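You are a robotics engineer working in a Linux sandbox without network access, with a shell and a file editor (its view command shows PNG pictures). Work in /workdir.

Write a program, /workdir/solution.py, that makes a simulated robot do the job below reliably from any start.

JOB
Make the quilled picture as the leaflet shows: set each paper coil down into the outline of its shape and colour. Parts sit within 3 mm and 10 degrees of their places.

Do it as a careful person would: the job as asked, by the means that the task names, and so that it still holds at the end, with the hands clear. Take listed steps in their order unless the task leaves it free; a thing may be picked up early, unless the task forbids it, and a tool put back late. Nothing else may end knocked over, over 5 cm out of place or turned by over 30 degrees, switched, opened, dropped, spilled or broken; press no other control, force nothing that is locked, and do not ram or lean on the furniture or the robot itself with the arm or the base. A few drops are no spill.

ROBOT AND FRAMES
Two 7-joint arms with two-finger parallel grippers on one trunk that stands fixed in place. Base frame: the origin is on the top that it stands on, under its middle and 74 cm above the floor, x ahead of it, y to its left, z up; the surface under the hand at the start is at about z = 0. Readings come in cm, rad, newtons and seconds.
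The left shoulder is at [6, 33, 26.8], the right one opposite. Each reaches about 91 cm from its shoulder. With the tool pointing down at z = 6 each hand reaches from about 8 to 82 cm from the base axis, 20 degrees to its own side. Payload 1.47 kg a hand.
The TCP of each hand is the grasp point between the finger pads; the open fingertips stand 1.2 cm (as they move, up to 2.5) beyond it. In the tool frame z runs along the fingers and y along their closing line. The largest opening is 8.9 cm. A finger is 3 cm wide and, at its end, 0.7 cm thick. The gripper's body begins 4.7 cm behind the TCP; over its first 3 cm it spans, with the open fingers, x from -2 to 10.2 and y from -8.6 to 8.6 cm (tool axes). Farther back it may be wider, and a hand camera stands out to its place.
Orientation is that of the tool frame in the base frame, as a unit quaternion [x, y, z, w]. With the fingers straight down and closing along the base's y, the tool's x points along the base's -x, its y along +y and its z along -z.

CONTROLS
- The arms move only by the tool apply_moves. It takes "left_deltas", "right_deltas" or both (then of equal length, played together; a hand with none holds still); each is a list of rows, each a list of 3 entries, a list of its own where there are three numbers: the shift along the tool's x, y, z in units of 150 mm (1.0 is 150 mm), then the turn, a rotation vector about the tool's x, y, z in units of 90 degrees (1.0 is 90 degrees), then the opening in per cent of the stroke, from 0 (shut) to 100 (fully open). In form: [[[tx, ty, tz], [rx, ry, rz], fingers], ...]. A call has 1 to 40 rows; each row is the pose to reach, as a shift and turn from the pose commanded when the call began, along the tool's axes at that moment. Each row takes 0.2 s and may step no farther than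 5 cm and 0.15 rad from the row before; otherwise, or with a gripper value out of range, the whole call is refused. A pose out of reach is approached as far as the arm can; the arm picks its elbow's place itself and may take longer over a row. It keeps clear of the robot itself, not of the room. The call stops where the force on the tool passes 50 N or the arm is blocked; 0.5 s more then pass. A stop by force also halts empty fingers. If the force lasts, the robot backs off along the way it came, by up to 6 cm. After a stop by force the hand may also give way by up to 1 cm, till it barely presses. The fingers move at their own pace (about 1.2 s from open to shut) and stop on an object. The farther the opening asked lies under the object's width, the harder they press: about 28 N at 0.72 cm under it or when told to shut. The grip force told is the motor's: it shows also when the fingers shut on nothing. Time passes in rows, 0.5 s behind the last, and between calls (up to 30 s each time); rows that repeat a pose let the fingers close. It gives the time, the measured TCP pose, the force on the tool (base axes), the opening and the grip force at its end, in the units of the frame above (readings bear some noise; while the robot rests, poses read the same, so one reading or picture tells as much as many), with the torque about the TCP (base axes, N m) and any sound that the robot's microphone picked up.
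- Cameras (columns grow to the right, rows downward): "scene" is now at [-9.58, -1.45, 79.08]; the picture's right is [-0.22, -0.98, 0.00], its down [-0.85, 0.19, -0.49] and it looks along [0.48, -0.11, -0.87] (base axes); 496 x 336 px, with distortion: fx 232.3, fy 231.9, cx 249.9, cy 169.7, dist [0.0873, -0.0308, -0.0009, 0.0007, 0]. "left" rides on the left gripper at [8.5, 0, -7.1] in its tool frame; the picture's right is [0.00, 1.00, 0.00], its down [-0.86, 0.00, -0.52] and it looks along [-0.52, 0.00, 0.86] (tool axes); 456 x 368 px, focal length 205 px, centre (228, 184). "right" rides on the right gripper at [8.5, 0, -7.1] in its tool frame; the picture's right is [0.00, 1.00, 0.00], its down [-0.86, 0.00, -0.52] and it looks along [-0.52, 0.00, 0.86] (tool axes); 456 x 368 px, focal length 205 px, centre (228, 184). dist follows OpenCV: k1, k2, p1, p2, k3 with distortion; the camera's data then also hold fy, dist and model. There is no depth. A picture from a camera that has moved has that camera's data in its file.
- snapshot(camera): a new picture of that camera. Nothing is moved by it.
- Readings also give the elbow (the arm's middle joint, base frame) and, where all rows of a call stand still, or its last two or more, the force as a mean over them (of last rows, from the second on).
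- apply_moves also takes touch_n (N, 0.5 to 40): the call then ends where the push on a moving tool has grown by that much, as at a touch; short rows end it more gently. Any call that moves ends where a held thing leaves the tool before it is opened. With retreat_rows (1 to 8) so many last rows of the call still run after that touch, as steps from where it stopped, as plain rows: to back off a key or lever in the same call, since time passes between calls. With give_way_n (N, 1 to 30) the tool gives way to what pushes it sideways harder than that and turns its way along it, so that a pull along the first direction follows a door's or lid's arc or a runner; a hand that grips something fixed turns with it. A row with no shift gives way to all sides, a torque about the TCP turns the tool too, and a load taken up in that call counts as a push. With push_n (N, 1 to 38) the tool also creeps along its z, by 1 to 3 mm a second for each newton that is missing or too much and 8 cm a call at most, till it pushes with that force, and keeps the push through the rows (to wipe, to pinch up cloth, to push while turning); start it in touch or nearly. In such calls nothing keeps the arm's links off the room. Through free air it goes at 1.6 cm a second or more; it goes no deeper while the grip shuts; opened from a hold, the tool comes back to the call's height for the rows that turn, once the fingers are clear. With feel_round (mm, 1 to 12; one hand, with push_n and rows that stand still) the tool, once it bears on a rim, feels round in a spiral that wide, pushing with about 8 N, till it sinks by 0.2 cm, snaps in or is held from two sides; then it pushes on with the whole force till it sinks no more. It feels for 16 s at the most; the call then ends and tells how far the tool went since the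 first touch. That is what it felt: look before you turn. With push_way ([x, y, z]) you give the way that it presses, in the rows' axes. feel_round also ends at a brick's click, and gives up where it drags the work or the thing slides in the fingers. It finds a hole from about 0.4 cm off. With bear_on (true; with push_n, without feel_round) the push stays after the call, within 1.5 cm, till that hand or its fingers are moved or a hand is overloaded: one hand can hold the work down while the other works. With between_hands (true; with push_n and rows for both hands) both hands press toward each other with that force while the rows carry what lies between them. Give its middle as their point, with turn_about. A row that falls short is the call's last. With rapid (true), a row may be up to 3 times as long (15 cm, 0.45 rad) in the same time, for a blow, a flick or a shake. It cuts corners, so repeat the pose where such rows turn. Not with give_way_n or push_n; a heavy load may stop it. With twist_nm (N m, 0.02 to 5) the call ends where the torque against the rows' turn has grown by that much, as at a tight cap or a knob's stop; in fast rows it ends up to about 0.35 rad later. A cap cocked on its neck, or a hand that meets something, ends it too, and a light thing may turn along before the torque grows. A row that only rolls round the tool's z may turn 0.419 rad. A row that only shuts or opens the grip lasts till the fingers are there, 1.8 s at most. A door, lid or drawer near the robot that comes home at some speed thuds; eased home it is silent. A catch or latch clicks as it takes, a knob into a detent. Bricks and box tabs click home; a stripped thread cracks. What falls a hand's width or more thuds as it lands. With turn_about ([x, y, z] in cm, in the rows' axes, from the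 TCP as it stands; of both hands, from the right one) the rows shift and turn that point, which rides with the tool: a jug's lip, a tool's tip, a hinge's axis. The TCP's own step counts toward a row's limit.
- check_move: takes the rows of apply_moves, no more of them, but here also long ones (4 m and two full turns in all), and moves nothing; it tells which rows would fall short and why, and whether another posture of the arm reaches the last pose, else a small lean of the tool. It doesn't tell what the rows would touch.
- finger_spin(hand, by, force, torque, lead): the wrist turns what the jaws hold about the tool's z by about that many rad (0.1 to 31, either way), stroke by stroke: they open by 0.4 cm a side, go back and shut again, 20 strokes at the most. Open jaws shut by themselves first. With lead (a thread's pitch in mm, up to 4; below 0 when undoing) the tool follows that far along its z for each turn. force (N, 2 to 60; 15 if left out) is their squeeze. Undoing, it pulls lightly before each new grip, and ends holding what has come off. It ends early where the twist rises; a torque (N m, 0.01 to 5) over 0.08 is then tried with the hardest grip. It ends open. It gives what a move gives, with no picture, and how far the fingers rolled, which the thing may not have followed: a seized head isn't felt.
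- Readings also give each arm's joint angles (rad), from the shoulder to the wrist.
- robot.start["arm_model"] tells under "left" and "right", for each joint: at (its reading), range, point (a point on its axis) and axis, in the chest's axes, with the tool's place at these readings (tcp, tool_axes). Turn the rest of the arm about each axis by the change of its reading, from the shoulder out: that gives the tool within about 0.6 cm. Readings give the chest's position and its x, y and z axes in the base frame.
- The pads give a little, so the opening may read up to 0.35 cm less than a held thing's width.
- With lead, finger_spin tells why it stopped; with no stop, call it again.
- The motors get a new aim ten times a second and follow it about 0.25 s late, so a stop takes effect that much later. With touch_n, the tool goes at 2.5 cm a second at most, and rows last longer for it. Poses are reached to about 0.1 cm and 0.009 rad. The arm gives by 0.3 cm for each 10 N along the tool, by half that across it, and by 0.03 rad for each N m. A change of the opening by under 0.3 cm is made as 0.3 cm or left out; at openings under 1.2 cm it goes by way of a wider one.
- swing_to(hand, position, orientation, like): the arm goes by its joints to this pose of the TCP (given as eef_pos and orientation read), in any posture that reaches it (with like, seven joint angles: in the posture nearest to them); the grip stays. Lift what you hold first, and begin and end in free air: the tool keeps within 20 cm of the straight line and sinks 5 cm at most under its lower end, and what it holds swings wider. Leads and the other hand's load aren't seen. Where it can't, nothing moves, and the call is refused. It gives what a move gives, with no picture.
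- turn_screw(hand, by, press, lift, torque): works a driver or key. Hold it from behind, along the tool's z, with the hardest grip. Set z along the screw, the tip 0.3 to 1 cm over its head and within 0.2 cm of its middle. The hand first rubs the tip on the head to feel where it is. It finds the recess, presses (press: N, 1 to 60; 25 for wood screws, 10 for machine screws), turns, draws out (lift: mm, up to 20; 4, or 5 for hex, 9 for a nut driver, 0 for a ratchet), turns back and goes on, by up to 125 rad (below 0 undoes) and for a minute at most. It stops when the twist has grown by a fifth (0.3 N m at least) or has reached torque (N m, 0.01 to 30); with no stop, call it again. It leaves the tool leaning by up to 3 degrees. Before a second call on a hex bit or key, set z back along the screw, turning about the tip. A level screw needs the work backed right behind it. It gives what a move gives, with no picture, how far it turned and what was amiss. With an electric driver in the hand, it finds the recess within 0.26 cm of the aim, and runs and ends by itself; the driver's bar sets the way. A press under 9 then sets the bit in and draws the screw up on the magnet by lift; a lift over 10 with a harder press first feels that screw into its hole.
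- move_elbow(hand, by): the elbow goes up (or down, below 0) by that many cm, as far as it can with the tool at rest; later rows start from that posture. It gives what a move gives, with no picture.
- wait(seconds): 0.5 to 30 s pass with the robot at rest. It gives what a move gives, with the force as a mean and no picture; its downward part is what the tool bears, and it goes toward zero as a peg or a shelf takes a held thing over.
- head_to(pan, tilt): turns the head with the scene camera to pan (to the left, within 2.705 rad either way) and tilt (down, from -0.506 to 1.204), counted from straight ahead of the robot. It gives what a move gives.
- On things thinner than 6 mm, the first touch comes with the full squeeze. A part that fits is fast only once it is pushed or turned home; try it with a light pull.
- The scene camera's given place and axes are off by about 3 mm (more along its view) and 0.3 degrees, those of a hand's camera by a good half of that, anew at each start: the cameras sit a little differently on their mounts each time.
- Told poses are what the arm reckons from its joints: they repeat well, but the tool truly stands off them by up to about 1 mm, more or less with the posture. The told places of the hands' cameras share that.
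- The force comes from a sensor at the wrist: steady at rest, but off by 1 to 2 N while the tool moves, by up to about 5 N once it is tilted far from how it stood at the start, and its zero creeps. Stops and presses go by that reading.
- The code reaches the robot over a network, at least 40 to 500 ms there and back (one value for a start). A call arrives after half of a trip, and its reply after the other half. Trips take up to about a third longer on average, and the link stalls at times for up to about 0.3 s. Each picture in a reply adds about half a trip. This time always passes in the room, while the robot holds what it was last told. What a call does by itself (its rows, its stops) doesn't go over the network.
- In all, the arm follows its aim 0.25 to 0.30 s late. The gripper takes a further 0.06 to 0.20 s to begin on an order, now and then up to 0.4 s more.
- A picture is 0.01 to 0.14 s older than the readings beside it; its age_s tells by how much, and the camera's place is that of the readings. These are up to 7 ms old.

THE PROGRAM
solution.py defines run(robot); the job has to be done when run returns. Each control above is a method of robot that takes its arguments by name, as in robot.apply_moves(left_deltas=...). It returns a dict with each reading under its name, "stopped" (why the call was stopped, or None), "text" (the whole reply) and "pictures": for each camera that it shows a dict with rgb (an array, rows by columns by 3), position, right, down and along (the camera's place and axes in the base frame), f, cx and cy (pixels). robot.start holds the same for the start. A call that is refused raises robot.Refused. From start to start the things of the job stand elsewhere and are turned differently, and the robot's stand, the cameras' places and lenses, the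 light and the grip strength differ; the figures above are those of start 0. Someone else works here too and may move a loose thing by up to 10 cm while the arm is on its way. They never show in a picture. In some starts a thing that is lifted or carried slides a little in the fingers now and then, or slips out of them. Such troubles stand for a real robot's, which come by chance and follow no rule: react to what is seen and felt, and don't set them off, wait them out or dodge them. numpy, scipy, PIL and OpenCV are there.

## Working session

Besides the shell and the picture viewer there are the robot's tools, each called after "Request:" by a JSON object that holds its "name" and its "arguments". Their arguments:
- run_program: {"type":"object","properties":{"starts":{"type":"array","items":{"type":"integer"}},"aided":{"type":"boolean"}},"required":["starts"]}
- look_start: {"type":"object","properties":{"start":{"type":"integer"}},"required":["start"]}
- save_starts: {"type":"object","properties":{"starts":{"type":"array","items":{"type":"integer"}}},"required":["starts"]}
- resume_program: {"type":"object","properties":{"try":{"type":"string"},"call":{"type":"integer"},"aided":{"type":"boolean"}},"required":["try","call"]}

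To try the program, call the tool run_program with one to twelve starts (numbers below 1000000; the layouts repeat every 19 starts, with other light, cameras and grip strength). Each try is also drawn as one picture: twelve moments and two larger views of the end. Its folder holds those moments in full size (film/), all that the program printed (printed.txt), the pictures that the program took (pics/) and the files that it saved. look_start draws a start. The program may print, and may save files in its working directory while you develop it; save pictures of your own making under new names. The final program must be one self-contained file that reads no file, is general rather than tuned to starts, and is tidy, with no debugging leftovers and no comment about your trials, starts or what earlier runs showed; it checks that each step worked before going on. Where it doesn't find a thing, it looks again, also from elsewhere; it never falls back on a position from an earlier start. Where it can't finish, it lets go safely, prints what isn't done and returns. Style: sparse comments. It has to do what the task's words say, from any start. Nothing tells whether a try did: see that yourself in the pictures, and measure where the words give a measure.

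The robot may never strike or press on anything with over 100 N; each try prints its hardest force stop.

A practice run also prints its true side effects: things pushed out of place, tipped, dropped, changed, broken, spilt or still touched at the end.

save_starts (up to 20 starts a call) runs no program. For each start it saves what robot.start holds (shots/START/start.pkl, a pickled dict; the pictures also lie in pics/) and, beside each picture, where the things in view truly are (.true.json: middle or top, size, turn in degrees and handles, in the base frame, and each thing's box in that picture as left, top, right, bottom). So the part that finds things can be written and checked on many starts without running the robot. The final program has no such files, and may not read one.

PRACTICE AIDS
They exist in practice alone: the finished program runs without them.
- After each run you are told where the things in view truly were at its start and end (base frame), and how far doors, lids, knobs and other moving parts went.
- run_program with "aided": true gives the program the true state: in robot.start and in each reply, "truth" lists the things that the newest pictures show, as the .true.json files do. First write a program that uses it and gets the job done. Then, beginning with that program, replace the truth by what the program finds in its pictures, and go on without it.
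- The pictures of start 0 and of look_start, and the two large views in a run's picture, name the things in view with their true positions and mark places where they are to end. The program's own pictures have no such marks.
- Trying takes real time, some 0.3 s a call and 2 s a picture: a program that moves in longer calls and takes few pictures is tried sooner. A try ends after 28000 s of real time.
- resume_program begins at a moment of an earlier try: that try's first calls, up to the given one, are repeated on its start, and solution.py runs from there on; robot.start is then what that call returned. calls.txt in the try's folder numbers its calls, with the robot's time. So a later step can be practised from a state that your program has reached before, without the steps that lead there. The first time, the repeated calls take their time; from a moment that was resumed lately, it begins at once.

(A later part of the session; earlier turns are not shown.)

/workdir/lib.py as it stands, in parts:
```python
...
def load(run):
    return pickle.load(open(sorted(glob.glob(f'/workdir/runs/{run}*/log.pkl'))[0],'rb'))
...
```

```bash
cd /workdir; cat devlog.py dev_tail.py tr.sh f.sh c.sh tt.py lib.py; ls runs | tail -12
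```

```text
import pickle
np.set_printoptions(precision=2,suppress=True,linewidth=200)
LIMIT=[1500]
class Logged:
    def __init__(s,robot): s._r=robot; s.start=robot.start; s.Refused=robot.Refused; s.log=[('start',{},robot.start)]; s.t=0
    def __getattr__(s,n):
        def f(**kw):
            if s.t>LIMIT[0]: LIMIT[0]=1e9; raise Stuck('time limit')
            try: r=getattr(s._r,n)(**kw)
            except s.Refused as e:
                _say(f'REFUSED {n} {e}',True); raise
            s.log.append((n,kw,r)); s.t=r.get('time',s.t)
            if r.get('stopped') and 'as was asked' not in str(r['stopped']): _say(f"STOP {n} {r['stopped']}",True)
            return r
        return f
    def save(s): pickle.dump(s.log,open('log.pkl','wb'))
import time,re,traceback
def _trace(cls,name,fmt):
    f=getattr(cls,name)
    def g(self,*a,**k):
        t0=time.process_time(); r=f(self,*a,**k); m=fmt(self,r,*a,**k); dt=time.process_time()-t0
        if m: _say(f'{name} {m}')
        return r
    setattr(cls,name,g)
_LINES=[]
def _say(m,loud=False):
    s=f'[{len(ROBOT.log)-1} {ROBOT.t:.0f}s] {m}'; _LINES.append(s)
    if loud: print(s)
def _coils(T): return ' '.join(f'{c.colour[:2]}({c.pose[0,3]:.0f},{c.pose[1,3]:.0f})'+('L' if lean(c.pose)>.5 else '') for c in T.coils)
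def _prep(j,r):
    T=j.table; s=f'board {T.board[:2,3]} {math.degrees(heading(T.board)):.1f} tray {T.tray[:2,3]} {math.degrees(heading(T.tray)):.1f} coils {len(T.coils)} '+_coils(T)
    ROBOT.cal={h.side:(h.white,h.correction) for h in j.hands}; ROBOT.cal['table']=(T.board,T.tray); pickle.dump(ROBOT.cal,open('cal.pkl','wb'))
    return s+''.join(f'\n    {h.side} {twist(h.correction)*10} {h.white}' for h in j.hands)
_trace(Job,'prepare',_prep)
_trace(Job,'grip',lambda j,r,g:f"{r} {g.hand.side} {g.coil.colour} at {g.coil.pose[:3,3]} tilt {math.degrees(lean(g.coil.pose)):.0f} sc {g.coil.score:.2f} cost {g.cost:.1f} lean {math.degrees(lean(g.tool)):.0f} turn {math.degrees(g.hand.turn(g.tool)):.0f} w {g.width:.2f}/{g.hand.width:.2f} F {g.hand.squeeze}"+(f" exact {g.hand.hold.exact} d {twist(inverse(g.hold)@g.hand.hold.pose)*10}" if r else ' FAILED'))
_trace(Job,'set_down',lambda j,r,h:f"{h.side} {h.pose[:3,3]} lean {math.degrees(lean(h.pose)):.0f}")
_trace(Job,'search',lambda j,r,c:f"SEARCH {c} -> {_coils(j.table)}")
_trace(Job,'examine',lambda j,r,c,p:f"EXAMINE {c} {p}")
_trace(Table,'locate',lambda t,r,v,c,p:f"{c} "+(f"{r.pose[:3,3]} tilt {math.degrees(lean(r.pose)):.0f} yaw {math.degrees(heading(r.pose)):.0f} agree {r.score:.2f}" if r else 'NONE'))
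_trace(Table,'vacant',lambda t,r,i,v:f"VACANT {i}" if r else '')
_trace(Job,'inspect',lambda j,r:f"filled {len(j.table.filled)}")
_trace(Job,'see_board',lambda j,r,h,v:'UNSEEN' if r is None and j.table.on_board(v.tool[:3,3],-1) else '')
_trace(Job,'still_holds',lambda j,r,h:'' if r else f"LOST {h.pose[:3,3]}")
_trace(Job,'insert',lambda j,r,h,g:f"{r} {h.hold.colour} dz {h.pose[2,3]-g[2,3]:.2f} at {g[:2,3]}"+('' if r else ' MISS'))
_trace(Job,'seated',lambda j,r,h,t:'' if r else 'NOT SEATED')
_trace(Job,'choose',lambda j,r,c,b:'' if r else 'NO GRASP '+' '.join(f'{x.colour} {x.pose[:3,3]}' for x in c))
_trace(Hand,'could_travel',lambda h,r,*a:'' if r else 'no '+ROBOT.log[-1][2]['text'][:200].replace('\n',' '))
_trace(Hand,'travel',lambda h,r,e:'' if r else f"SHORT {h.side} {e[:3,3]} {h.pose[:3,3]} {ROBOT.log[-1][2]['text'][:200]!r}")
_mir=mirrored
def mirrored(view,T,sample):
    field=grain(view,T,(0.85,0.65),0.02); r=_mir(view,T,sample)
    _say(f"mirrored {'FLIPPED' if r else 'no'} {[round(float(max(cv2.matchTemplate(field,np.rot90(i,k).copy(),cv2.TM_CCOEFF_NORMED).max() for k in (0,2))),2) for i in (sample,sample[::-1])]}"); return r
_disp=displacement
def displacement(a,b,c,T):
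    s,m=_disp(a,b,c,T)
    if np.abs(s).max()>0.07 or m<0.5: _say(f'displacement {c} {s} {m:.2f}'+(' SLID' if np.abs(s).max()>0.07 or m<.25 else ''))
    return s,m
_mp=Job.make_picture
def _mp2(self):
    try: _mp(self)
    except Stuck: raise
    except Exception: _LINES.append(traceback.format_exc()); print('CRASH',traceback.format_exc()[-400:]); raise
Job.make_picture=_mp2
_run=run
def run(robot):
    global ROBOT
    ROBOT=Logged(robot); t0=time.process_time()
    try: _run(ROBOT)
    except Exception: _LINES.append(traceback.format_exc()); print('CRASH',traceback.format_exc()[-300:])
    finally:
        ROBOT.save(); press=''
        for i,(n,kw,r) in enumerate(ROBOT.log):
            if n=='swing_to': _LINES.append(f'[{i}] swing {kw["hand"]} like {np.round(kw["like"],2)} -> {r[kw["hand"]+"_joint angles"]} from {ROBOT.log[i-1][2].get(kw["hand"]+"_joint angles")}')
            m=re.search(r'hardest press[^\n]*',r.get('text',''))
            if m and m.group(0)!=press: press=m.group(0); _LINES.append(f'[{i}] PRESS {press[:160]}')
        cal=ROBOT.__dict__.get('cal'); el=[(-carry(inverse(cal['table'][1]),r[s+'_elbow'])[1],i) for i,(n,kw,r) in enumerate(ROBOT.log) for s in ('right',) if cal and s+'_elbow' in r]
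        if el: _LINES.append(f'[0] elbow {max(el)}')
        open('trace.txt','w').write('\n'.join(_LINES)+'\n')
        keys=('FAILED','SEARCH','EXAMINE','LOST','MISS','NOT SEATED','NO GRASP','SHORT','SLID','set_down','] swing','PRESS','VACANT','UNSEEN','DROP','FLIPPED')
        print({k:n for k in keys if (n:=sum(k in l for l in _LINES))},f'sim {ROBOT.t:.0f}s cpu {time.process_time()-t0:.0f}s calls {len(ROBOT.log)}')
#!/bin/bash
# tr.sh run from to
grep -v "swing" runs/$1/trace.txt | tail -n +4 | awk -v a=${2:-0} -v b=${3:-99999} '{k=substr($1,2)+0; if(k>=a&&k<=b) print}' | sed -e 's/ exact True d.*//' -e 's/ tilt 0 / /' -e 's/ F [0-9.]*//' -e 's/  */ /g' | cut -c1-${W:-150}
f () 
{ 
    W=135 ./tr.sh $1 $2 $3 | grep -v "examine EX\|still_holds\|STOP\|cost [0-4]\.[0-9] lean 0 .*w [0-9.]*/[0-9.]*$\|insert True" | sed 's/ exact False d.*/ inexact/;s/ [0-9]*s\]/]/;s/ agree / /;s/ sc / /'
}
W=140 ./tr.sh $1 $2 $3 | grep -v "examine EX\|insert True\|displacement [a-z]* \[[^]]*\] [0-9.]*$" | sed -e 's/ [0-9]*s\]/]/' -e 's/ at \[[^]]*\]//' -e 's/ exact False.*/ inexact/' -e 's/\[[0-9]*\] set_down \(left\|right\) \[[^]]*\] lean/down/' -e 's/\[[0-9]*\] locate \([a-z]*\) \[[^]]*\]/->/' -e 's/ turn -\?[0-9]*//;s/ yaw -\?[0-9]*//;s/ sc [0-9.]*//;s/ lean 0 / /;s/grip True \(left\|right\)/g/;s/ agree / /;s/ w [0-9.]*\// w/;s/could_travel.*/unreach/' | awk '/mirrored/{sub(/^\[[0-9]*\] mirrored/,""); m=$0; next} /\] g /{printf "\n"} {printf "%s%s ", $0,m; m=""}' | grep "down\|MISS\|no \|FAIL"
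import pickle,numpy as np,sys,glob
np.set_printoptions(precision=2,suppress=True,linewidth=200)
L=pickle.load(open(glob.glob(f'runs/{sys.argv[1]}/log.pkl')[0],'rb')); col=sys.argv[2]; side=sys.argv[3]
for i in range(int(sys.argv[4]),int(sys.argv[5])+1):
    n,kw,r=L[i]
    p=r.get(side+'_eef_pos')
    t=[(x['centre'],x['yaw'],x['tilt'],x['foot_top_z']) for x in r.get('truth',[]) or [] if col in str(x.get('name'))]
    if p: last=p
    t=sorted(t,key=lambda x:np.linalg.norm(np.subtract(x[0],last)))[:1] if 'last' in dir() else t
    print(i,n[:8],[(len(v) if isinstance(v,list) else v) for k,v in kw.items()],p or '',r.get(side+'_gripper_width',''),r.get(side+'_grip_force',''),'ST' if r.get('stopped') else '',t)
import pickle, json, glob, sys, os
for _f in sorted(glob.glob('/workdir/'+os.environ.get('SRC','src')+'/[a-z]_*.py')): exec(compile(open(_f).read(),_f,'exec'))
np.set_printoptions(precision=3,suppress=True,linewidth=160)
def save(n,im): cv2.imwrite('/workdir/v/'+n+'.png',np.clip(im,0,255).astype(np.uint8)[...,::-1])
def crop(view,centre,half=45,k=4,gain=170):
    c=np.round(centre).astype(int); im=cv2.copyMakeBorder(view.image,200,200,200,200,0)[c[1]-half+200:c[1]+half+200,c[0]-half+200:c[0]+half+200]
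    im=np.ascontiguousarray(np.clip(cv2.resize(np.clip(im,0,9)**0.75,None,fx=k,fy=k,interpolation=cv2.INTER_CUBIC)*gain,0,255).astype(np.uint8))
    def dots(px,col):
        for p in px: cv2.circle(im,tuple(np.round((p-c+half+0.5)*k-0.5).astype(int)),1,col,-1)
    return im,dots
def grid(ims,n):
    ims=list(ims)
    while len(ims)%n: ims.append(ims[0]*0)
    return np.vstack([np.hstack(ims[i:i+n]) for i in range(0,len(ims),n)])
def truth(s):
    T={}
    for c in ['scene','left','right']:
        for t in json.load(open(f'/workdir/shots/{s}/pics/000_{c}.true.json'))['things']: T[(t['name'],tuple(t['centre']))]=t
    return list(T.values())
def true_pose(t):
    c=t['name'].split()[0]; K=KINDS[c]
    return c,flat(*t['centre'],math.radians(t['yaw']))@rigid(((K.length-K.width)/2 if K.form in ('petal','wing') else 0,0,0))
def load(run):
    return pickle.load(open(sorted(glob.glob(f'/workdir/runs/{run}*/log.pkl'))[0],'rb'))
def shots(L,side=None):
    w={'left':8.87,'right':8.87}
    for i,(n,kw,r) in enumerate(L):
        for s in w: w[s]=r.get(s+'_gripper_width',w[s])
        if n=='snapshot' and kw['camera']!='scene' and side in (None,kw['camera']): yield i,kw['camera'],r['pictures'][kw['camera']],w[kw['camera']]
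class End(BaseException): pass
class Replay:
    class Refused(Exception): pass
    def __init__(s,L,stop=None): s.L=L; s.k=0; s.start=L[0][2]; s.stop=stop or len(L)-1
    def __getattr__(s,n):
        def f(**kw):
            if s.k>=s.stop: raise End('stop')
            if s.L[s.k+1][0]!=n: raise End(f'diverged at {s.k+1}: {n} vs {s.L[s.k+1][0]}')
            s.k+=1; return s.L[s.k][2]
        return f
def replay(run,stop=None):
    L=load(run); r=Replay(L,stop); j=Job(r)
    try: j.make_picture()
    except End as e: print('end:',e,r.k)
    except ZeroDivisionError: print('zero',r.k)
    return j,L
def view_at(j,L,i):
    side=L[i][1]['camera']; h=j.hands[side=='right']
    w=[r[side+'_gripper_width'] for n,k,r in L[:i+1] if side+'_gripper_width' in r][-1]
    return View(L[i][2]['pictures'][side],h.white,h.correction,w)
def show(v,name,coils=(),k=2):
    im=np.ascontiguousarray(np.clip(cv2.resize(np.clip(v.image,0,9)**0.75,None,fx=k,fy=k,interpolation=cv2.INTER_CUBIC)*120,0,255).astype(np.uint8))
    for c in coils:
        px=v.project(c.solid); cv2.polylines(im,[cv2.convexHull(np.round((px+.5)*k-.5).astype(np.int32))],True,(255,255,255),1)
    if name: save(name,im)
    return im
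def hovers():
    out=[]
    for r in pickle.load(open('/workdir/hover.pkl','rb')):
        v=View.__new__(View); v.__dict__.update(r['view']); v.raw=v.raw.astype(np.float32); v.image=v.raw/np.float32(v.white); out.append(dict(r,view=v))
    return out
def pack(v):
    d=dict(v.__dict__); d['white']=np.median(v.raw/np.maximum(v.image,1e-6),axis=(0,1)); d['raw']=v.raw.astype(np.uint8); d['image']=None; d['fits']={}; return d
def unpack(d):
    v=View.__new__(View); v.__dict__.update(d); v.fits={}; v.raw=v.raw.astype(np.float32); v.image=v.raw/np.float32(v.white); return v
def pack_table(T): return dict(board=T.board,tray=T.tray,filled=set(T.filled),coils=[{k:v for k,v in c.__dict__.items() if k!='view'} for c in T.coils])
def unpack_table(d):
    T=Table(d['board'],d['tray']); T.filled=set(d['filled'])
    for c in d['coils']: x=Coil(c['colour'],c['pose']); x.__dict__.update(c); T.coils.append(x)
    return T
def truth_at(L,k,back=6):
    T={}
    for n,kw,r in L[max(0,k-back):k+1]:
        for t in r.get('truth',[]) or []:
            if n=='snapshot': T[(t['name'],tuple(np.round(t['centre'])))]=t
    return list(T.values())
024_start5
024_start8
025_start19
025_start21
025_start22
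025_start23
025_start25
025_start31
025_start34
025_start35
025_start36
025_start37
```

```bash
cd /workdir; W=200 ./tr.sh 025_start25 | tail -60 | cut -c1-330; ls runs/025_start25
```

```text
[145 244s] displacement yellow [0.45 0. ] 0.43 SLID
[145 244s] seated NOT SEATED
[151 256s] set_down left [34.4 20.7 7.79] lean 0
[156 262s] grip True left yellow at [33.95 20.42 1.3 ] sc 0.78 cost 0.6 lean 0 turn 54 w 2.00/2.00 exact False d [ 0.97 0.04 -0.22 0. -0.01 0.05]
[161 274s] set_down left [34.37 20.5 7.79] lean 0
[166 280s] grip True left yellow at [33.89 20.47 1.3 ] sc 0.80 cost 0.6 lean 0 turn 24 w 2.00/2.00
[170 289s] insert False yellow dz 0.37 at [38.61 10.85] MISS
[175 297s] insert True yellow dz 0.08 at [38.58 10.95]
[184 308s] grip True left green at [40.15 21.3 1.3 ] sc 0.98 cost 0.0 lean 0 turn 110 w 1.80/1.80
[188 316s] insert True green dz -0.00 at [27.88 8.68]
[199 328s] grip True left green at [24.29 27.7 1.3 ] sc 0.97 cost 4.6 lean 8 turn 125 w 1.79/1.84 exact False d [ 0.08 -0.13 -0.47 -0.15 0.2 -0.38]
[204 341s] set_down left [30.83 20.13 7.81] lean 6
[209 347s] grip True left green at [31.11 20.46 1.3 ] sc 0.97 cost 0.0 lean 0 turn 86 w 1.80/1.80
[213 357s] insert False green dz 0.31 at [27.89 2.69] MISS
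[218 366s] insert True green dz -0.04 at [27.88 2.76]
[228 381s] grip True right purple at [ 44.94 -25.72 1.3 ] sc 0.93 cost 0.0 lean 0 turn -122 w 1.28/1.28
[232 391s] insert True purple dz 0.06 at [38.8 -5.59]
[241 403s] grip True right blue at [ 37.25 -20.57 1.3 ] sc 0.96 cost 0.0 lean 0 turn -53 w 2.10/2.08
[245 413s] insert True blue dz 0.03 at [41.25 -2.92]
[254 425s] grip True right pink at [ 31.17 -25.26 1.3 ] sc 0.96 cost 0.0 lean 0 turn -89 w 1.60/1.59
[258 435s] insert True pink dz 0.04 at [36.17 -7.56]
[268 449s] grip True left pink at [37.78 27.27 1.3 ] sc 0.95 cost 0.0 lean 0 turn 87 w 1.60/1.59
[272 460s] insert True pink dz -0.01 at [37.21 -2.61]
[284 479s] grip True right blue at [ 8.26 -17.68 0.8 ] sc 0.89 cost 2.1 lean 16 turn 11 w 2.10/2.12 exact False d [-0.25 0.34 0.73 0.02 -0.14 0.07]
[289 492s] set_down right [ 25.94 -18.11 7.83] lean 15
[296 498s] grip True right blue at [ 25.23 -18.56 1.3 ] sc 0.96 cost 0.6 lean 0 turn -6 w 2.10/2.08
[300 508s] insert True blue dz 0.06 at [39.69 -9.67]
[312 524s] grip True left red at [24.21 20.5 1.3 ] sc 0.95 cost 0.0 lean 0 turn 49 w 1.68/1.68
[314 528s] displacement red [0. 0.] 0.49
[316 533s] insert True red dz -0.05 at [30.46 -3.01]
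[325 545s] grip True left red at [31.02 27.67 1.3 ] sc 0.96 cost 0.0 lean 0 turn 57 w 1.68/1.68
[327 550s] displacement red [0. 0.] 0.39
[329 555s] insert False red dz 0.38 at [31.24 -6.3 ] MISS
[334 563s] insert True red dz -0.02 at [31.26 -6.2 ]
[346 580s] grip True right red at [ 16.42 -30.97 0.8 ] sc 0.95 cost 1.8 lean 26 turn 4 w 1.68/1.72 exact False d [ 0.09 -0.21 -0.54 0.12 -0.31 0.1 ]
[348 582s] travel SHORT right [ 25.65 -20.07 7.85] [ 16.6 -30.92 4.4 ] 'time: 582.3\nleft_eef_pos: [37.63, 39.01, 14.91]\nleft_orientation: [0.708, 0.706, 0.0, 0.0]\nleft_ft_force: [-0.3, 0.4, -0.4]\n
[350 584s] travel SHORT right [ 25.62 -20.25 7.85] [ 16.61 -30.92 4.4 ] 'time: 583.8\nleft_eef_pos: [37.63, 39.01, 14.91]\nleft_orientation: [0.708, 0.706, 0.0, 0.0]\nleft_ft_force: [-0.3, 0.4, -0.3]\
[352 585s] travel SHORT right [ 25.08 -19.83 7.85] [ 16.6 -30.92 4.4 ] 'time: 585.4\nleft_eef_pos: [37.63, 39.01, 14.91]\nleft_orientation: [0.708, 0.706, 0.0, 0.0]\nleft_ft_force: [-0.2, 0.5, -0.3]\n
[354 587s] travel SHORT right [ 27.09 -21.39 7.85] [ 16.6 -30.92 4.4 ] 'time: 586.9\nleft_eef_pos: [37.63, 39.01, 14.91]\nleft_orientation: [0.708, 0.706, 0.0, 0.0]\nleft_ft_force: [-0.4, 0.6, -0.3]\n
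[356 588s] travel SHORT right [ 28.34 -20.44 7.85] [ 16.61 -30.92 4.4 ] 'time: 588.5\nleft_eef_pos: [37.63, 39.01, 14.91]\nleft_orientation: [0.708, 0.706, 0.0, 0.0]\nleft_ft_force: [-0.4, 0.4, -0.3]\
[358 590s] travel SHORT right [ 31.66 -21.53 7.85] [ 16.6 -30.92 4.4 ] 'time: 590.1\nleft_eef_pos: [37.63, 39.01, 14.91]\nleft_orientation: [0.708, 0.706, 0.0, 0.0]\nleft_ft_force: [-0.4, 0.4, -0.4]\n
[360 592s] travel SHORT right [ 31.63 -21.71 7.85] [ 16.61 -30.92 4.4 ] 'time: 591.6\nleft_eef_pos: [37.63, 39.01, 14.91]\nleft_orientation: [0.708, 0.706, 0.0, 0.0]\nleft_ft_force: [-0.2, 0.5, -0.3]\
[362 593s] travel SHORT right [ 30.98 -21.43 7.85] [ 16.6 -30.92 4.4 ] 'time: 593.2\nleft_eef_pos: [37.63, 39.01, 14.91]\nleft_orientation: [0.708, 0.706, 0.0, 0.0]\nleft_ft_force: [-0.3, 0.4, -0.3]\n
[364 595s] travel SHORT right [ 34.34 -20.4 7.85] [ 16.61 -30.92 4.4 ] 'time: 594.8\nleft_eef_pos: [37.63, 39.01, 14.91]\nleft_orientation: [0.708, 0.706, 0.0, 0.0]\nleft_ft_force: [-0.3, 0.5, -0.4]\n
[366 596s] travel SHORT right [ 34.15 -20.38 7.85] [ 16.6 -30.92 4.4 ] 'time: 596.4\nleft_eef_pos: [37.63, 39.01, 14.91]\nleft_orientation: [0.708, 0.706, 0.0, 0.0]\nleft_ft_force: [-0.3, 0.5, -0.3]\n
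[368 598s] travel SHORT right [ 33.1 -22.84 7.85] [ 16.6 -30.92 4.4 ] 'time: 598.0\nleft_eef_pos: [37.63, 39.01, 14.91]\nleft_orientation: [0.708, 0.706, 0.0, 0.0]\nleft_ft_force: [-0.3, 0.5, -0.3]\nl
[370 600s] travel SHORT right [ 37.65 -19.98 7.85] [ 16.6 -30.92 4.4 ] 'time: 599.5\nleft_eef_pos: [37.63, 39.01, 14.91]\nleft_orientation: [0.708, 0.706, 0.0, 0.0]\nleft_ft_force: [-0.3, 0.4, -0.4]\n
[372 601s] travel SHORT right [ 25.65 -20.07 7.85] [ 16.6 -30.92 4.4 ] 'time: 601.0\nleft_eef_pos: [37.63, 39.01, 14.91]\nleft_orientation: [0.708, 0.706, 0.0, 0.0]\nleft_ft_force: [-0.3, 0.7, -0.4]\n
[374 602s] travel SHORT right [ 25.62 -20.25 7.85] [ 16.61 -30.92 4.4 ] 'time: 602.5\nleft_eef_pos: [37.63, 39.01, 14.91]\nleft_orientation: [0.708, 0.706, 0.0, 0.0]\nleft_ft_force: [-0.2, 0.5, -0.2]\
[376 604s] travel SHORT right [ 25.08 -19.83 7.85] [ 16.6 -30.92 4.4 ] 'time: 604.1\nleft_eef_pos: [37.63, 39.01, 14.91]\nleft_orientation: [0.708, 0.706, 0.0, 0.0]\nleft_ft_force: [-0.3, 0.5, -0.4]\n
[378 606s] travel SHORT right [ 27.09 -21.39 7.85] [ 16.61 -30.92 4.4 ] 'time: 605.6\nleft_eef_pos: [37.63, 39.01, 14.91]\nleft_orientation: [0.708, 0.706, 0.0, 0.0]\nleft_ft_force: [-0.3, 0.5, -0.5]\
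[380 607s] travel SHORT right [ 28.34 -20.44 7.85] [ 16.6 -30.92 4.4 ] 'time: 607.2\nleft_eef_pos: [37.63, 39.01, 14.91]\nleft_orientation: [0.708, 0.706, 0.0, 0.0]\nleft_ft_force: [-0.3, 0.5, -0.3]\n
[382 609s] travel SHORT right [ 31.66 -21.53 7.85] [ 16.61 -30.92 4.4 ] 'time: 608.7\nleft_eef_pos: [37.63, 39.01, 14.91]\nleft_orientation: [0.708, 0.706, 0.0, 0.0]\nleft_ft_force: [-0.2, 0.6, -0.4]\
[384 610s] travel SHORT right [ 31.63 -21.71 7.85] [ 16.6 -30.92 4.4 ] 'time: 610.2\nleft_eef_pos: [37.63, 39.01, 14.91]\nleft_orientation: [0.708, 0.706, 0.0, 0.0]\nleft_ft_force: [-0.2, 0.5, -0.5]\n
[386 612s] travel SHORT right [ 30.98 -21.43 7.85] [ 16.6 -30.92 4.4 ] 'time: 611.8\nleft_eef_pos: [37.63, 39.01, 14.91]\nleft_orientation: [0.708, 0.706, 0.0, 0.0]\nleft_ft_force: [-0.3, 0.5, -0.4]\n
[388 613s] travel SHORT right [ 34.34 -20.4 7.85] [ 16.6 -30.92 4.4 ] 'time: 613.4\nleft_eef_pos: [37.63, 39.01, 14.91]\nleft_orientation: [0.708, 0.706, 0.0, 0.0]\nleft_ft_force: [-0.3, 0.5, -0.4]\nl
[390 615s] travel SHORT right [ 34.15 -20.38 7.85] [ 16.6 -30.92 4.4 ] 'time: 614.9\nleft_eef_pos: [37.63, 39.01, 14.91]\nleft_orientation: [0.708, 0.706, 0.0, 0.0]\nleft_ft_force: [-0.3, 0.5, -0.3]\n
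[392 616s] travel SHORT right [ 33.1 -22.84 7.85] [ 16.61 -30.92 4.4 ] 'time: 616.5\nleft_eef_pos: [37.63, 39.01, 14.91]\nleft_orientation: [0.708, 0.706, 0.0, 0.0]\nleft_ft_force: [-0.1, 0.6, -0.3]\n
[394 618s] travel SHORT right [ 37.65 -19.98 7.85] [ 16.6 -30.92 4.4 ] 'time: 618.1\nleft_eef_pos: [37.63, 39.01, 14.91]\nleft_orientation: [0.708, 0.706, 0.0, 0.0]\nleft_ft_force: [-0.2, 0.8, -0.3]\n
[0] elbow (np.float64(47.412976403286564), 0)
cal.pkl
calls.txt
film
film.png
log.pkl
pics
printed.txt
solution.py
trace.txt
```

```bash
cd /workdir; grep -n "yellow\|orange" runs/025_start23/trace.txt | cut -c1-200; echo; grep -n "yellow\|orange" runs/025_start34/trace.txt | cut -c1-200
```

```text
7:[54 97s] grip True left orange at [40.26 33.11  1.3 ] tilt 0 sc 0.88 cost 0.0 lean 0 turn 106 w 2.00/2.01 F 22.1 exact True d [-0.23  0.08  0.43 -0.    0.02  0.11]
8:[58 107s] insert True orange dz -0.02 at [36.7  12.26]
9:[68 122s] grip True right orange at [ 25.98 -14.49   1.3 ] tilt 0 sc 0.87 cost 0.0 lean 0 turn -97 w 2.00/2.01 F 21.4 exact True d [-0.4  -0.09 -0.06 -0.   -0.02 -0.04]
10:[72 132s] insert True orange dz 0.01 at [27.19  8.68]
11:[82 148s] grip False right orange at [ 32.81 -19.94   1.3 ] tilt 0 sc 0.93 cost 0.0 lean 0 turn 62 w 2.00/3.09 F 0.1 FAILED
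12:[89 157s] grip True right orange at [ 28.65 -16.39   1.3 ] tilt 0 sc 0.92 cost 0.0 lean 0 turn 51 w 2.00/2.01 F 22.3 exact True d [-0.24  0.1   0.28  0.   -0.01 -0.02]
13:[91 161s] displacement orange [-0.15 -0.05] 0.37 SLID
15:[101 180s] grip True right orange at [ 26.12 -13.95   1.3 ] tilt 0 sc 0.95 cost 0.0 lean 0 turn 19 w 2.00/2.01 F 21.2 exact True d [-0.29  0.14 -0.32 -0.    0.02  0.06]
16:[105 190s] insert True orange dz 0.02 at [30.09 15.27]
17:[116 204s] grip True right orange at [ 25.51 -27.08   1.3 ] tilt 0 sc 0.93 cost 4.2 lean 6 turn 96 w 1.99/2.04 F 21.5 exact False d [ 0.46 -0.09 -0.02 -0.12  0.18 -0.31]
19:[128 224s] grip True right orange at [ 23.16 -15.26   1.3 ] tilt 0 sc 0.94 cost 0.0 lean 0 turn 45 w 2.00/2.01 F 21.9 exact True d [-0.02  0.16 -0.31 -0.    0.01 -0.  ]
20:[134 240s] insert True orange dz -0.02 at [33.78  5.86]
21:[143 253s] grip True right yellow at [ 32.84 -29.25   1.3 ] tilt 0 sc 0.80 cost 0.6 lean 0 turn -89 w 2.00/2.01 F 22.3 exact True d [-0.01  0.28  0.14  0.   -0.06  0.01]
23:[150 266s] locate yellow [35.23 -2.38  3.49] tilt 1 yaw -36 agree 0.68
24:[156 277s] locate yellow [35.2  -2.36  3.49] tilt 3 yaw -34 agree 0.73
25:[156 277s] examine EXAMINE yellow [36.97  8.17  7.63]
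27:[161 287s] grip True right yellow at [35.2  -2.36  3.49] tilt 3 sc 0.73 cost 0.1 lean 0 turn -81 w 2.00/2.01 F 21.2 exact False d [-0.76  0.03 -1.14  0.    0.13 -0.33]
29:[171 306s] grip True right yellow at [ 26.2  -13.83   1.3 ] tilt 0 sc 0.81 cost 0.6 lean 0 turn -45 w 2.00/2.01 F 21.8 exact False d [ 0.82  0.12  0.33  0.    0.02 -0.14]
32:[181 326s] grip True right yellow at [ 25.96 -13.86   1.3 ] tilt 0 sc 0.84 cost 0.6 lean 0 turn -14 w 2.00/2.01 F 22.3 exact True d [ 2.23  0.18  0.55 -0.    0.    0.25]
33:[185 335s] insert False yellow dz 0.40 at [34.06 15.41] MISS
34:[190 343s] insert False yellow dz 0.31 at [34.02 15.33] MISS
35:[193 347s] displacement yellow [-0.05  0.  ] 0.47
36:[195 352s] insert False yellow dz 0.26 at [34.   15.43] MISS
37:[200 361s] insert True yellow dz 0.18 at [34.05 15.4 ]
39:[212 378s] grip True left yellow at [28.74 27.34  1.3 ] tilt 0 sc 0.76 cost 0.6 lean 0 turn 56 w 2.00/2.01 F 21.9 exact True d [ 0.02  0.41 -0.05 -0.    0.01  0.04]
40:[216 387s] insert True yellow dz -0.07 at [37.02  8.1 ]
42:[225 400s] grip True left yellow at [38.34 23.3   1.3 ] tilt 0 sc 0.80 cost 0.6 lean 0 turn 81 w 2.00/2.01 F 22.4 exact True d [-0.08 -0.06 -0.3  -0.    0.02 -0.02]
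43:[229 409s] insert True yellow dz -0.02 at [29.72  5.22]
45:[238 422s] grip True left yellow at [43.67  7.31  1.3 ] tilt 0 sc 0.86 cost 5.6 lean 0 turn -46 w 2.00/2.01 F 22.0 exact True d [ 0.34  0.05 -0.11  0.   -0.    0.22]
46:[242 431s] insert True yellow dz 0.02 at [26.92 12.56]

6:[49 83s] grip True left orange at [44.34 23.75  1.3 ] tilt 0 sc 0.80 cost 0.0 lean 0 turn -59 w 2.00/2.00 F 18.4 exact True d [-0.23 -0.08  0.45 -0.    0.02  0.11]
7:[53 91s] insert True orange dz 0.01 at [34.53  5.48]
8:[63 105s] grip True right orange at [ 38.01 -29.63   1.3 ] tilt 0 sc 0.89 cost 0.0 lean 0 turn -96 w 2.00/2.00 F 17.8 exact True d [ 0.05  0.01  0.27  0.    0.02 -0.03]
9:[69 118s] insert True orange dz -0.03 at [31.89 -1.05]
10:[78 130s] grip True right orange at [ 30.78 -36.91   1.3 ] tilt 0 sc 0.88 cost 0.0 lean 0 turn -57 w 2.00/2.00 F 18.0 exact True d [ 0.28 -0.07  0.68 -0.   -0.02 -0.12]
11:[82 142s] insert False orange dz 0.28 at [38.51 -3.78] MISS
12:[87 150s] insert True orange dz -0.00 at [38.49 -3.73]
13:[96 162s] grip True right orange at [ 47.96 -19.27   1.3 ] tilt 0 sc 0.89 cost 5.0 lean 0 turn -112 w 2.00/2.00 F 18.3 exact True d [ 0.42  0.13 -0.37 -0.    0.03  0.18]
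14:[100 173s] insert True orange dz 0.03 at [41.18  2.77]
15:[109 184s] grip True right yellow at [ 31.7  -21.22   1.3 ] tilt 0 sc 0.78 cost 0.6 lean 0 turn -39 w 2.00/2.00 F 17.8 exact True d [ 0.48  0.07  0.11 -0.   -0.01 -0.07]
16:[113 193s] insert True yellow dz -0.02 at [31.48  2.97]
17:[122 205s] grip True right yellow at [ 38.18 -38.91   1.3 ] tilt 0 sc 0.96 cost 0.6 lean 0 turn -70 w 2.00/2.00 F 17.9 exact True d [-0.4   0.29 -0.35 -0.   -0.01 -0.06]
18:[126 215s] insert True yellow dz -0.01 at [41.74 -1.31]
19:[136 230s] grip True left yellow at [30.98 15.52  1.3 ] tilt 0 sc 0.74 cost 0.6 lean 0 turn -27 w 2.00/2.00 F 17.4 exact False d [ 1.21  0.16 -0.51 -0.   -0.02 -0.06]
21:[146 246s] grip True left yellow at [30.96 14.1   1.3 ] tilt 0 sc 0.76 cost 0.6 lean 0 turn -22 w 2.00/2.00 F 17.7 exact True d [ 1.32  0.18 -0.23 -0.   -0.02 -0.09]
22:[150 255s] insert True yellow dz 0.20 at [34.39 -4.21]
23:[151 255s] displacement yellow [0.45 0.  ] 0.36 SLID
26:[162 274s] grip True left yellow at [30.9  14.02  1.3 ] tilt 0 sc 0.74 cost 0.6 lean 0 turn -20 w 2.00/2.00 F 17.1 exact False d [ 1.42  0.34  0.09 -0.    0.08  0.04]
28:[172 292s] grip True left yellow at [30.85 14.11  1.3 ] tilt 0 sc 0.69 cost 0.6 lean 0 turn -23 w 2.00/2.00 F 17.9 exact True d [ 2.4   0.06  0.25 -0.   -0.03 -0.05]
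29:[176 300s] insert False yellow dz 0.34 at [34.47 -4.04] MISS
30:[179 303s] displacement yellow [-0.05  0.  ] 0.40
31:[181 307s] insert True yellow dz 0.16 at [34.51 -4.13]
32:[190 319s] grip True left yellow at [46.86 17.07  1.3 ] tilt 0 sc 0.79 cost 12.5 lean 0 turn -65 w 4.20/4.21 F 17.8 exact True d [-0.26  0.4  -0.28  0.03 -0.   -0.01]
34:[200 337s] grip True left yellow at [44.44 17.06  1.3 ] tilt 0 sc 1.00 cost 0.6 lean 0 turn 52 w 2.00/2.00 F 17.7 exact False d [ 2.11 -0.2  -0.31 -0.   -0.   -0.15]
36:[213 358s] locate yellow [44.34 17.02  1.26] tilt 1 yaw 0 agree 0.86
37:[213 358s] examine EXAMINE yellow [44.32 16.97  1.3 ]
38:[218 369s] grip True left yellow at [44.34 17.02  1.26] tilt 1 sc 0.86 cost 0.2 lean 0 turn 23 w 2.00/2.00 F 17.6 exact False d [-1.07  0.16 -1.3  -0.05  0.06 -0.17]
40:[228 386s] grip True left yellow at [44.44 17.06  1.3 ] tilt 0 sc 1.00 cost 0.6 lean 0 turn 21 w 2.00/2.00 F 17.9 exact True d [ 1.78  0.14  0.11 -0.    0.03  0.1 ]
41:[232 395s] insert True yellow dz 0.06 at [38.53  5.74]
42:[233 395s] displacement yellow [-0.05  0.  ] 0.40
```

```bash
cd /workdir; cat > t67.py <<'E'
from lib import *
L=load('025_start25')
for i in range(338,351):
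    n,kw,r=L[i]
    print(i,n,{k:(len(v) if isinstance(v,list) else v) for k,v in kw.items()},r.get('right_eef_pos'),r.get('right_joint angles'),r.get('right_elbow'),r.get('stopped'))
print(L[347][2]['text']); print(L[348][2]['text'][-900:])
print(np.array([r[0]+r[1] for r in L[348][1]['right_deltas']]))
print(L[0][2]['arm_model']['right']['range'])
E
python3 t67.py; tail -5 runs/025_start25/printed.txt
```

```text
338 snapshot {'camera': 'left'} None None None None
339 apply_moves {'left_deltas': 13, 'rapid': True} [37.75, -37.06, 15.04] [-0.293, -0.417, 0.171, 2.679, 0.082, 0.871, 1.381] [-0.59, -30.1, 55.69] None
340 check_move {'right_deltas': 7} None None None None
341 apply_moves {'right_deltas': 10, 'rapid': True} [18.74, -30.57, 7.74] [0.192, -0.557, 0.002, 2.998, -0.003, 1.154, -0.075] [-4.79, -35.1, 54.49] None
342 snapshot {'camera': 'right'} None None None None
343 check_move {'right_deltas': 7} None None None None
344 apply_moves {'right_deltas': 7, 'touch_n': 6} [16.52, -30.94, 3.34] [0.19, -0.461, 0.005, 3.11, 0.003, 0.946, -0.066] [-2.19, -34.5, 55.39] None
345 apply_moves {'right_deltas': 1} [16.52, -30.95, 3.35] [0.19, -0.461, 0.005, 3.11, 0.003, 0.946, -0.066] [-2.21, -34.6, 55.41] None
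346 snapshot {'camera': 'right'} None None None None
347 check_move {'right_deltas': 7} None None None None
348 apply_moves {'right_deltas': 10, 'rapid': False} [16.44, -30.96, 4.41] [0.19, -0.525, 0.005, 3.105, 0.003, 1.016, -0.066] [-4.01, -34.91, 54.79] None
349 check_move {'right_deltas': 7} None None None None
350 apply_moves {'right_deltas': 12, 'rapid': False} [16.45, -30.96, 4.41] [0.19, -0.525, 0.005, 3.105, 0.003, 1.016, -0.066] [-4.01, -34.91, 54.79] None
every row is in reach
1]
left_orientation: [0.708, 0.706, 0.0, 0.0]
left_ft_force: [-0.3, 0.4, -0.4]
left_moment: [-0.07, -0.03, 0.01]
left_gripper_width: 2.16
left_grip_force: 0.1
left_joint angles: [0.103, -0.414, -0.29, 2.67, -0.15, 0.876, 1.499]
left_elbow: [-1.0, 35.19, 55.71]
right_eef_pos: [16.44, -30.96, 4.41]
right_orientation: [0.966, 0.125, -0.224, 0.014]
right_ft_force: [0.6, -0.8, -0.1]
right_moment: [0.12, 0.08, -0.08]
right_gripper_width: 1.72
right_grip_force: 18.8
right_joint angles: [0.19, -0.525, 0.005, 3.105, 0.003, 1.016, -0.066]
right_elbow: [-4.01, -34.91, 54.79]
right hand out of reach, approached as far as the arm can: row 2 (row 2: the arm would meet the robot's body; short by 1.1 cm and 0.0 rad)
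right joints allow a turn about the tool's z of: [0.0, 0.0]
chest position: [-0.0, 0.01, 26.8]
chest axes: [[1.0, 0.0, 0.0], [0.0, 1.0, 0.0], [0.0, 0.0, 1.0]]
head pan, tilt: [-0.021, 1.133]
[[-0.033 -0.002 -0.067 -0.     0.    -0.   ]
 [-0.065 -0.004 -0.134 -0.     0.    -0.   ]
 [-0.098 -0.006 -0.201 -0.     0.    -0.   ]
 [-0.13  -0.008 -0.268 -0.     0.    -0.   ]
 [-0.13  -0.008 -0.268 -0.     0.    -0.   ]
 [-0.055 -0.068 -0.303  0.006 -0.001 -0.008]
 [ 0.126 -0.212 -0.387  0.021 -0.005  0.009]
 [ 0.306 -0.356 -0.471  0.035 -0.009  0.057]
 [ 0.486 -0.5   -0.555  0.049 -0.016  0.122]
 [ 0.559 -0.558 -0.589  0.054 -0.019  0.151]]
[[-3.05433, 3.05433], [-2.02458, 2.05949], [-3.05433, 3.05433], [-0.05236, 3.15905], [-3.05433, 3.05433], [-1.65806, 3.10669], [-3.05433, 3.05433]]
Stopped early: Stuck('the mat has no free place')
Not done, these outlines are still empty: red
{'MISS': 3, 'NOT SEATED': 1, 'SHORT': 24, 'SLID': 1, 'set_down': 4, '] swing': 1} sim 626s cpu 29s calls 399
```

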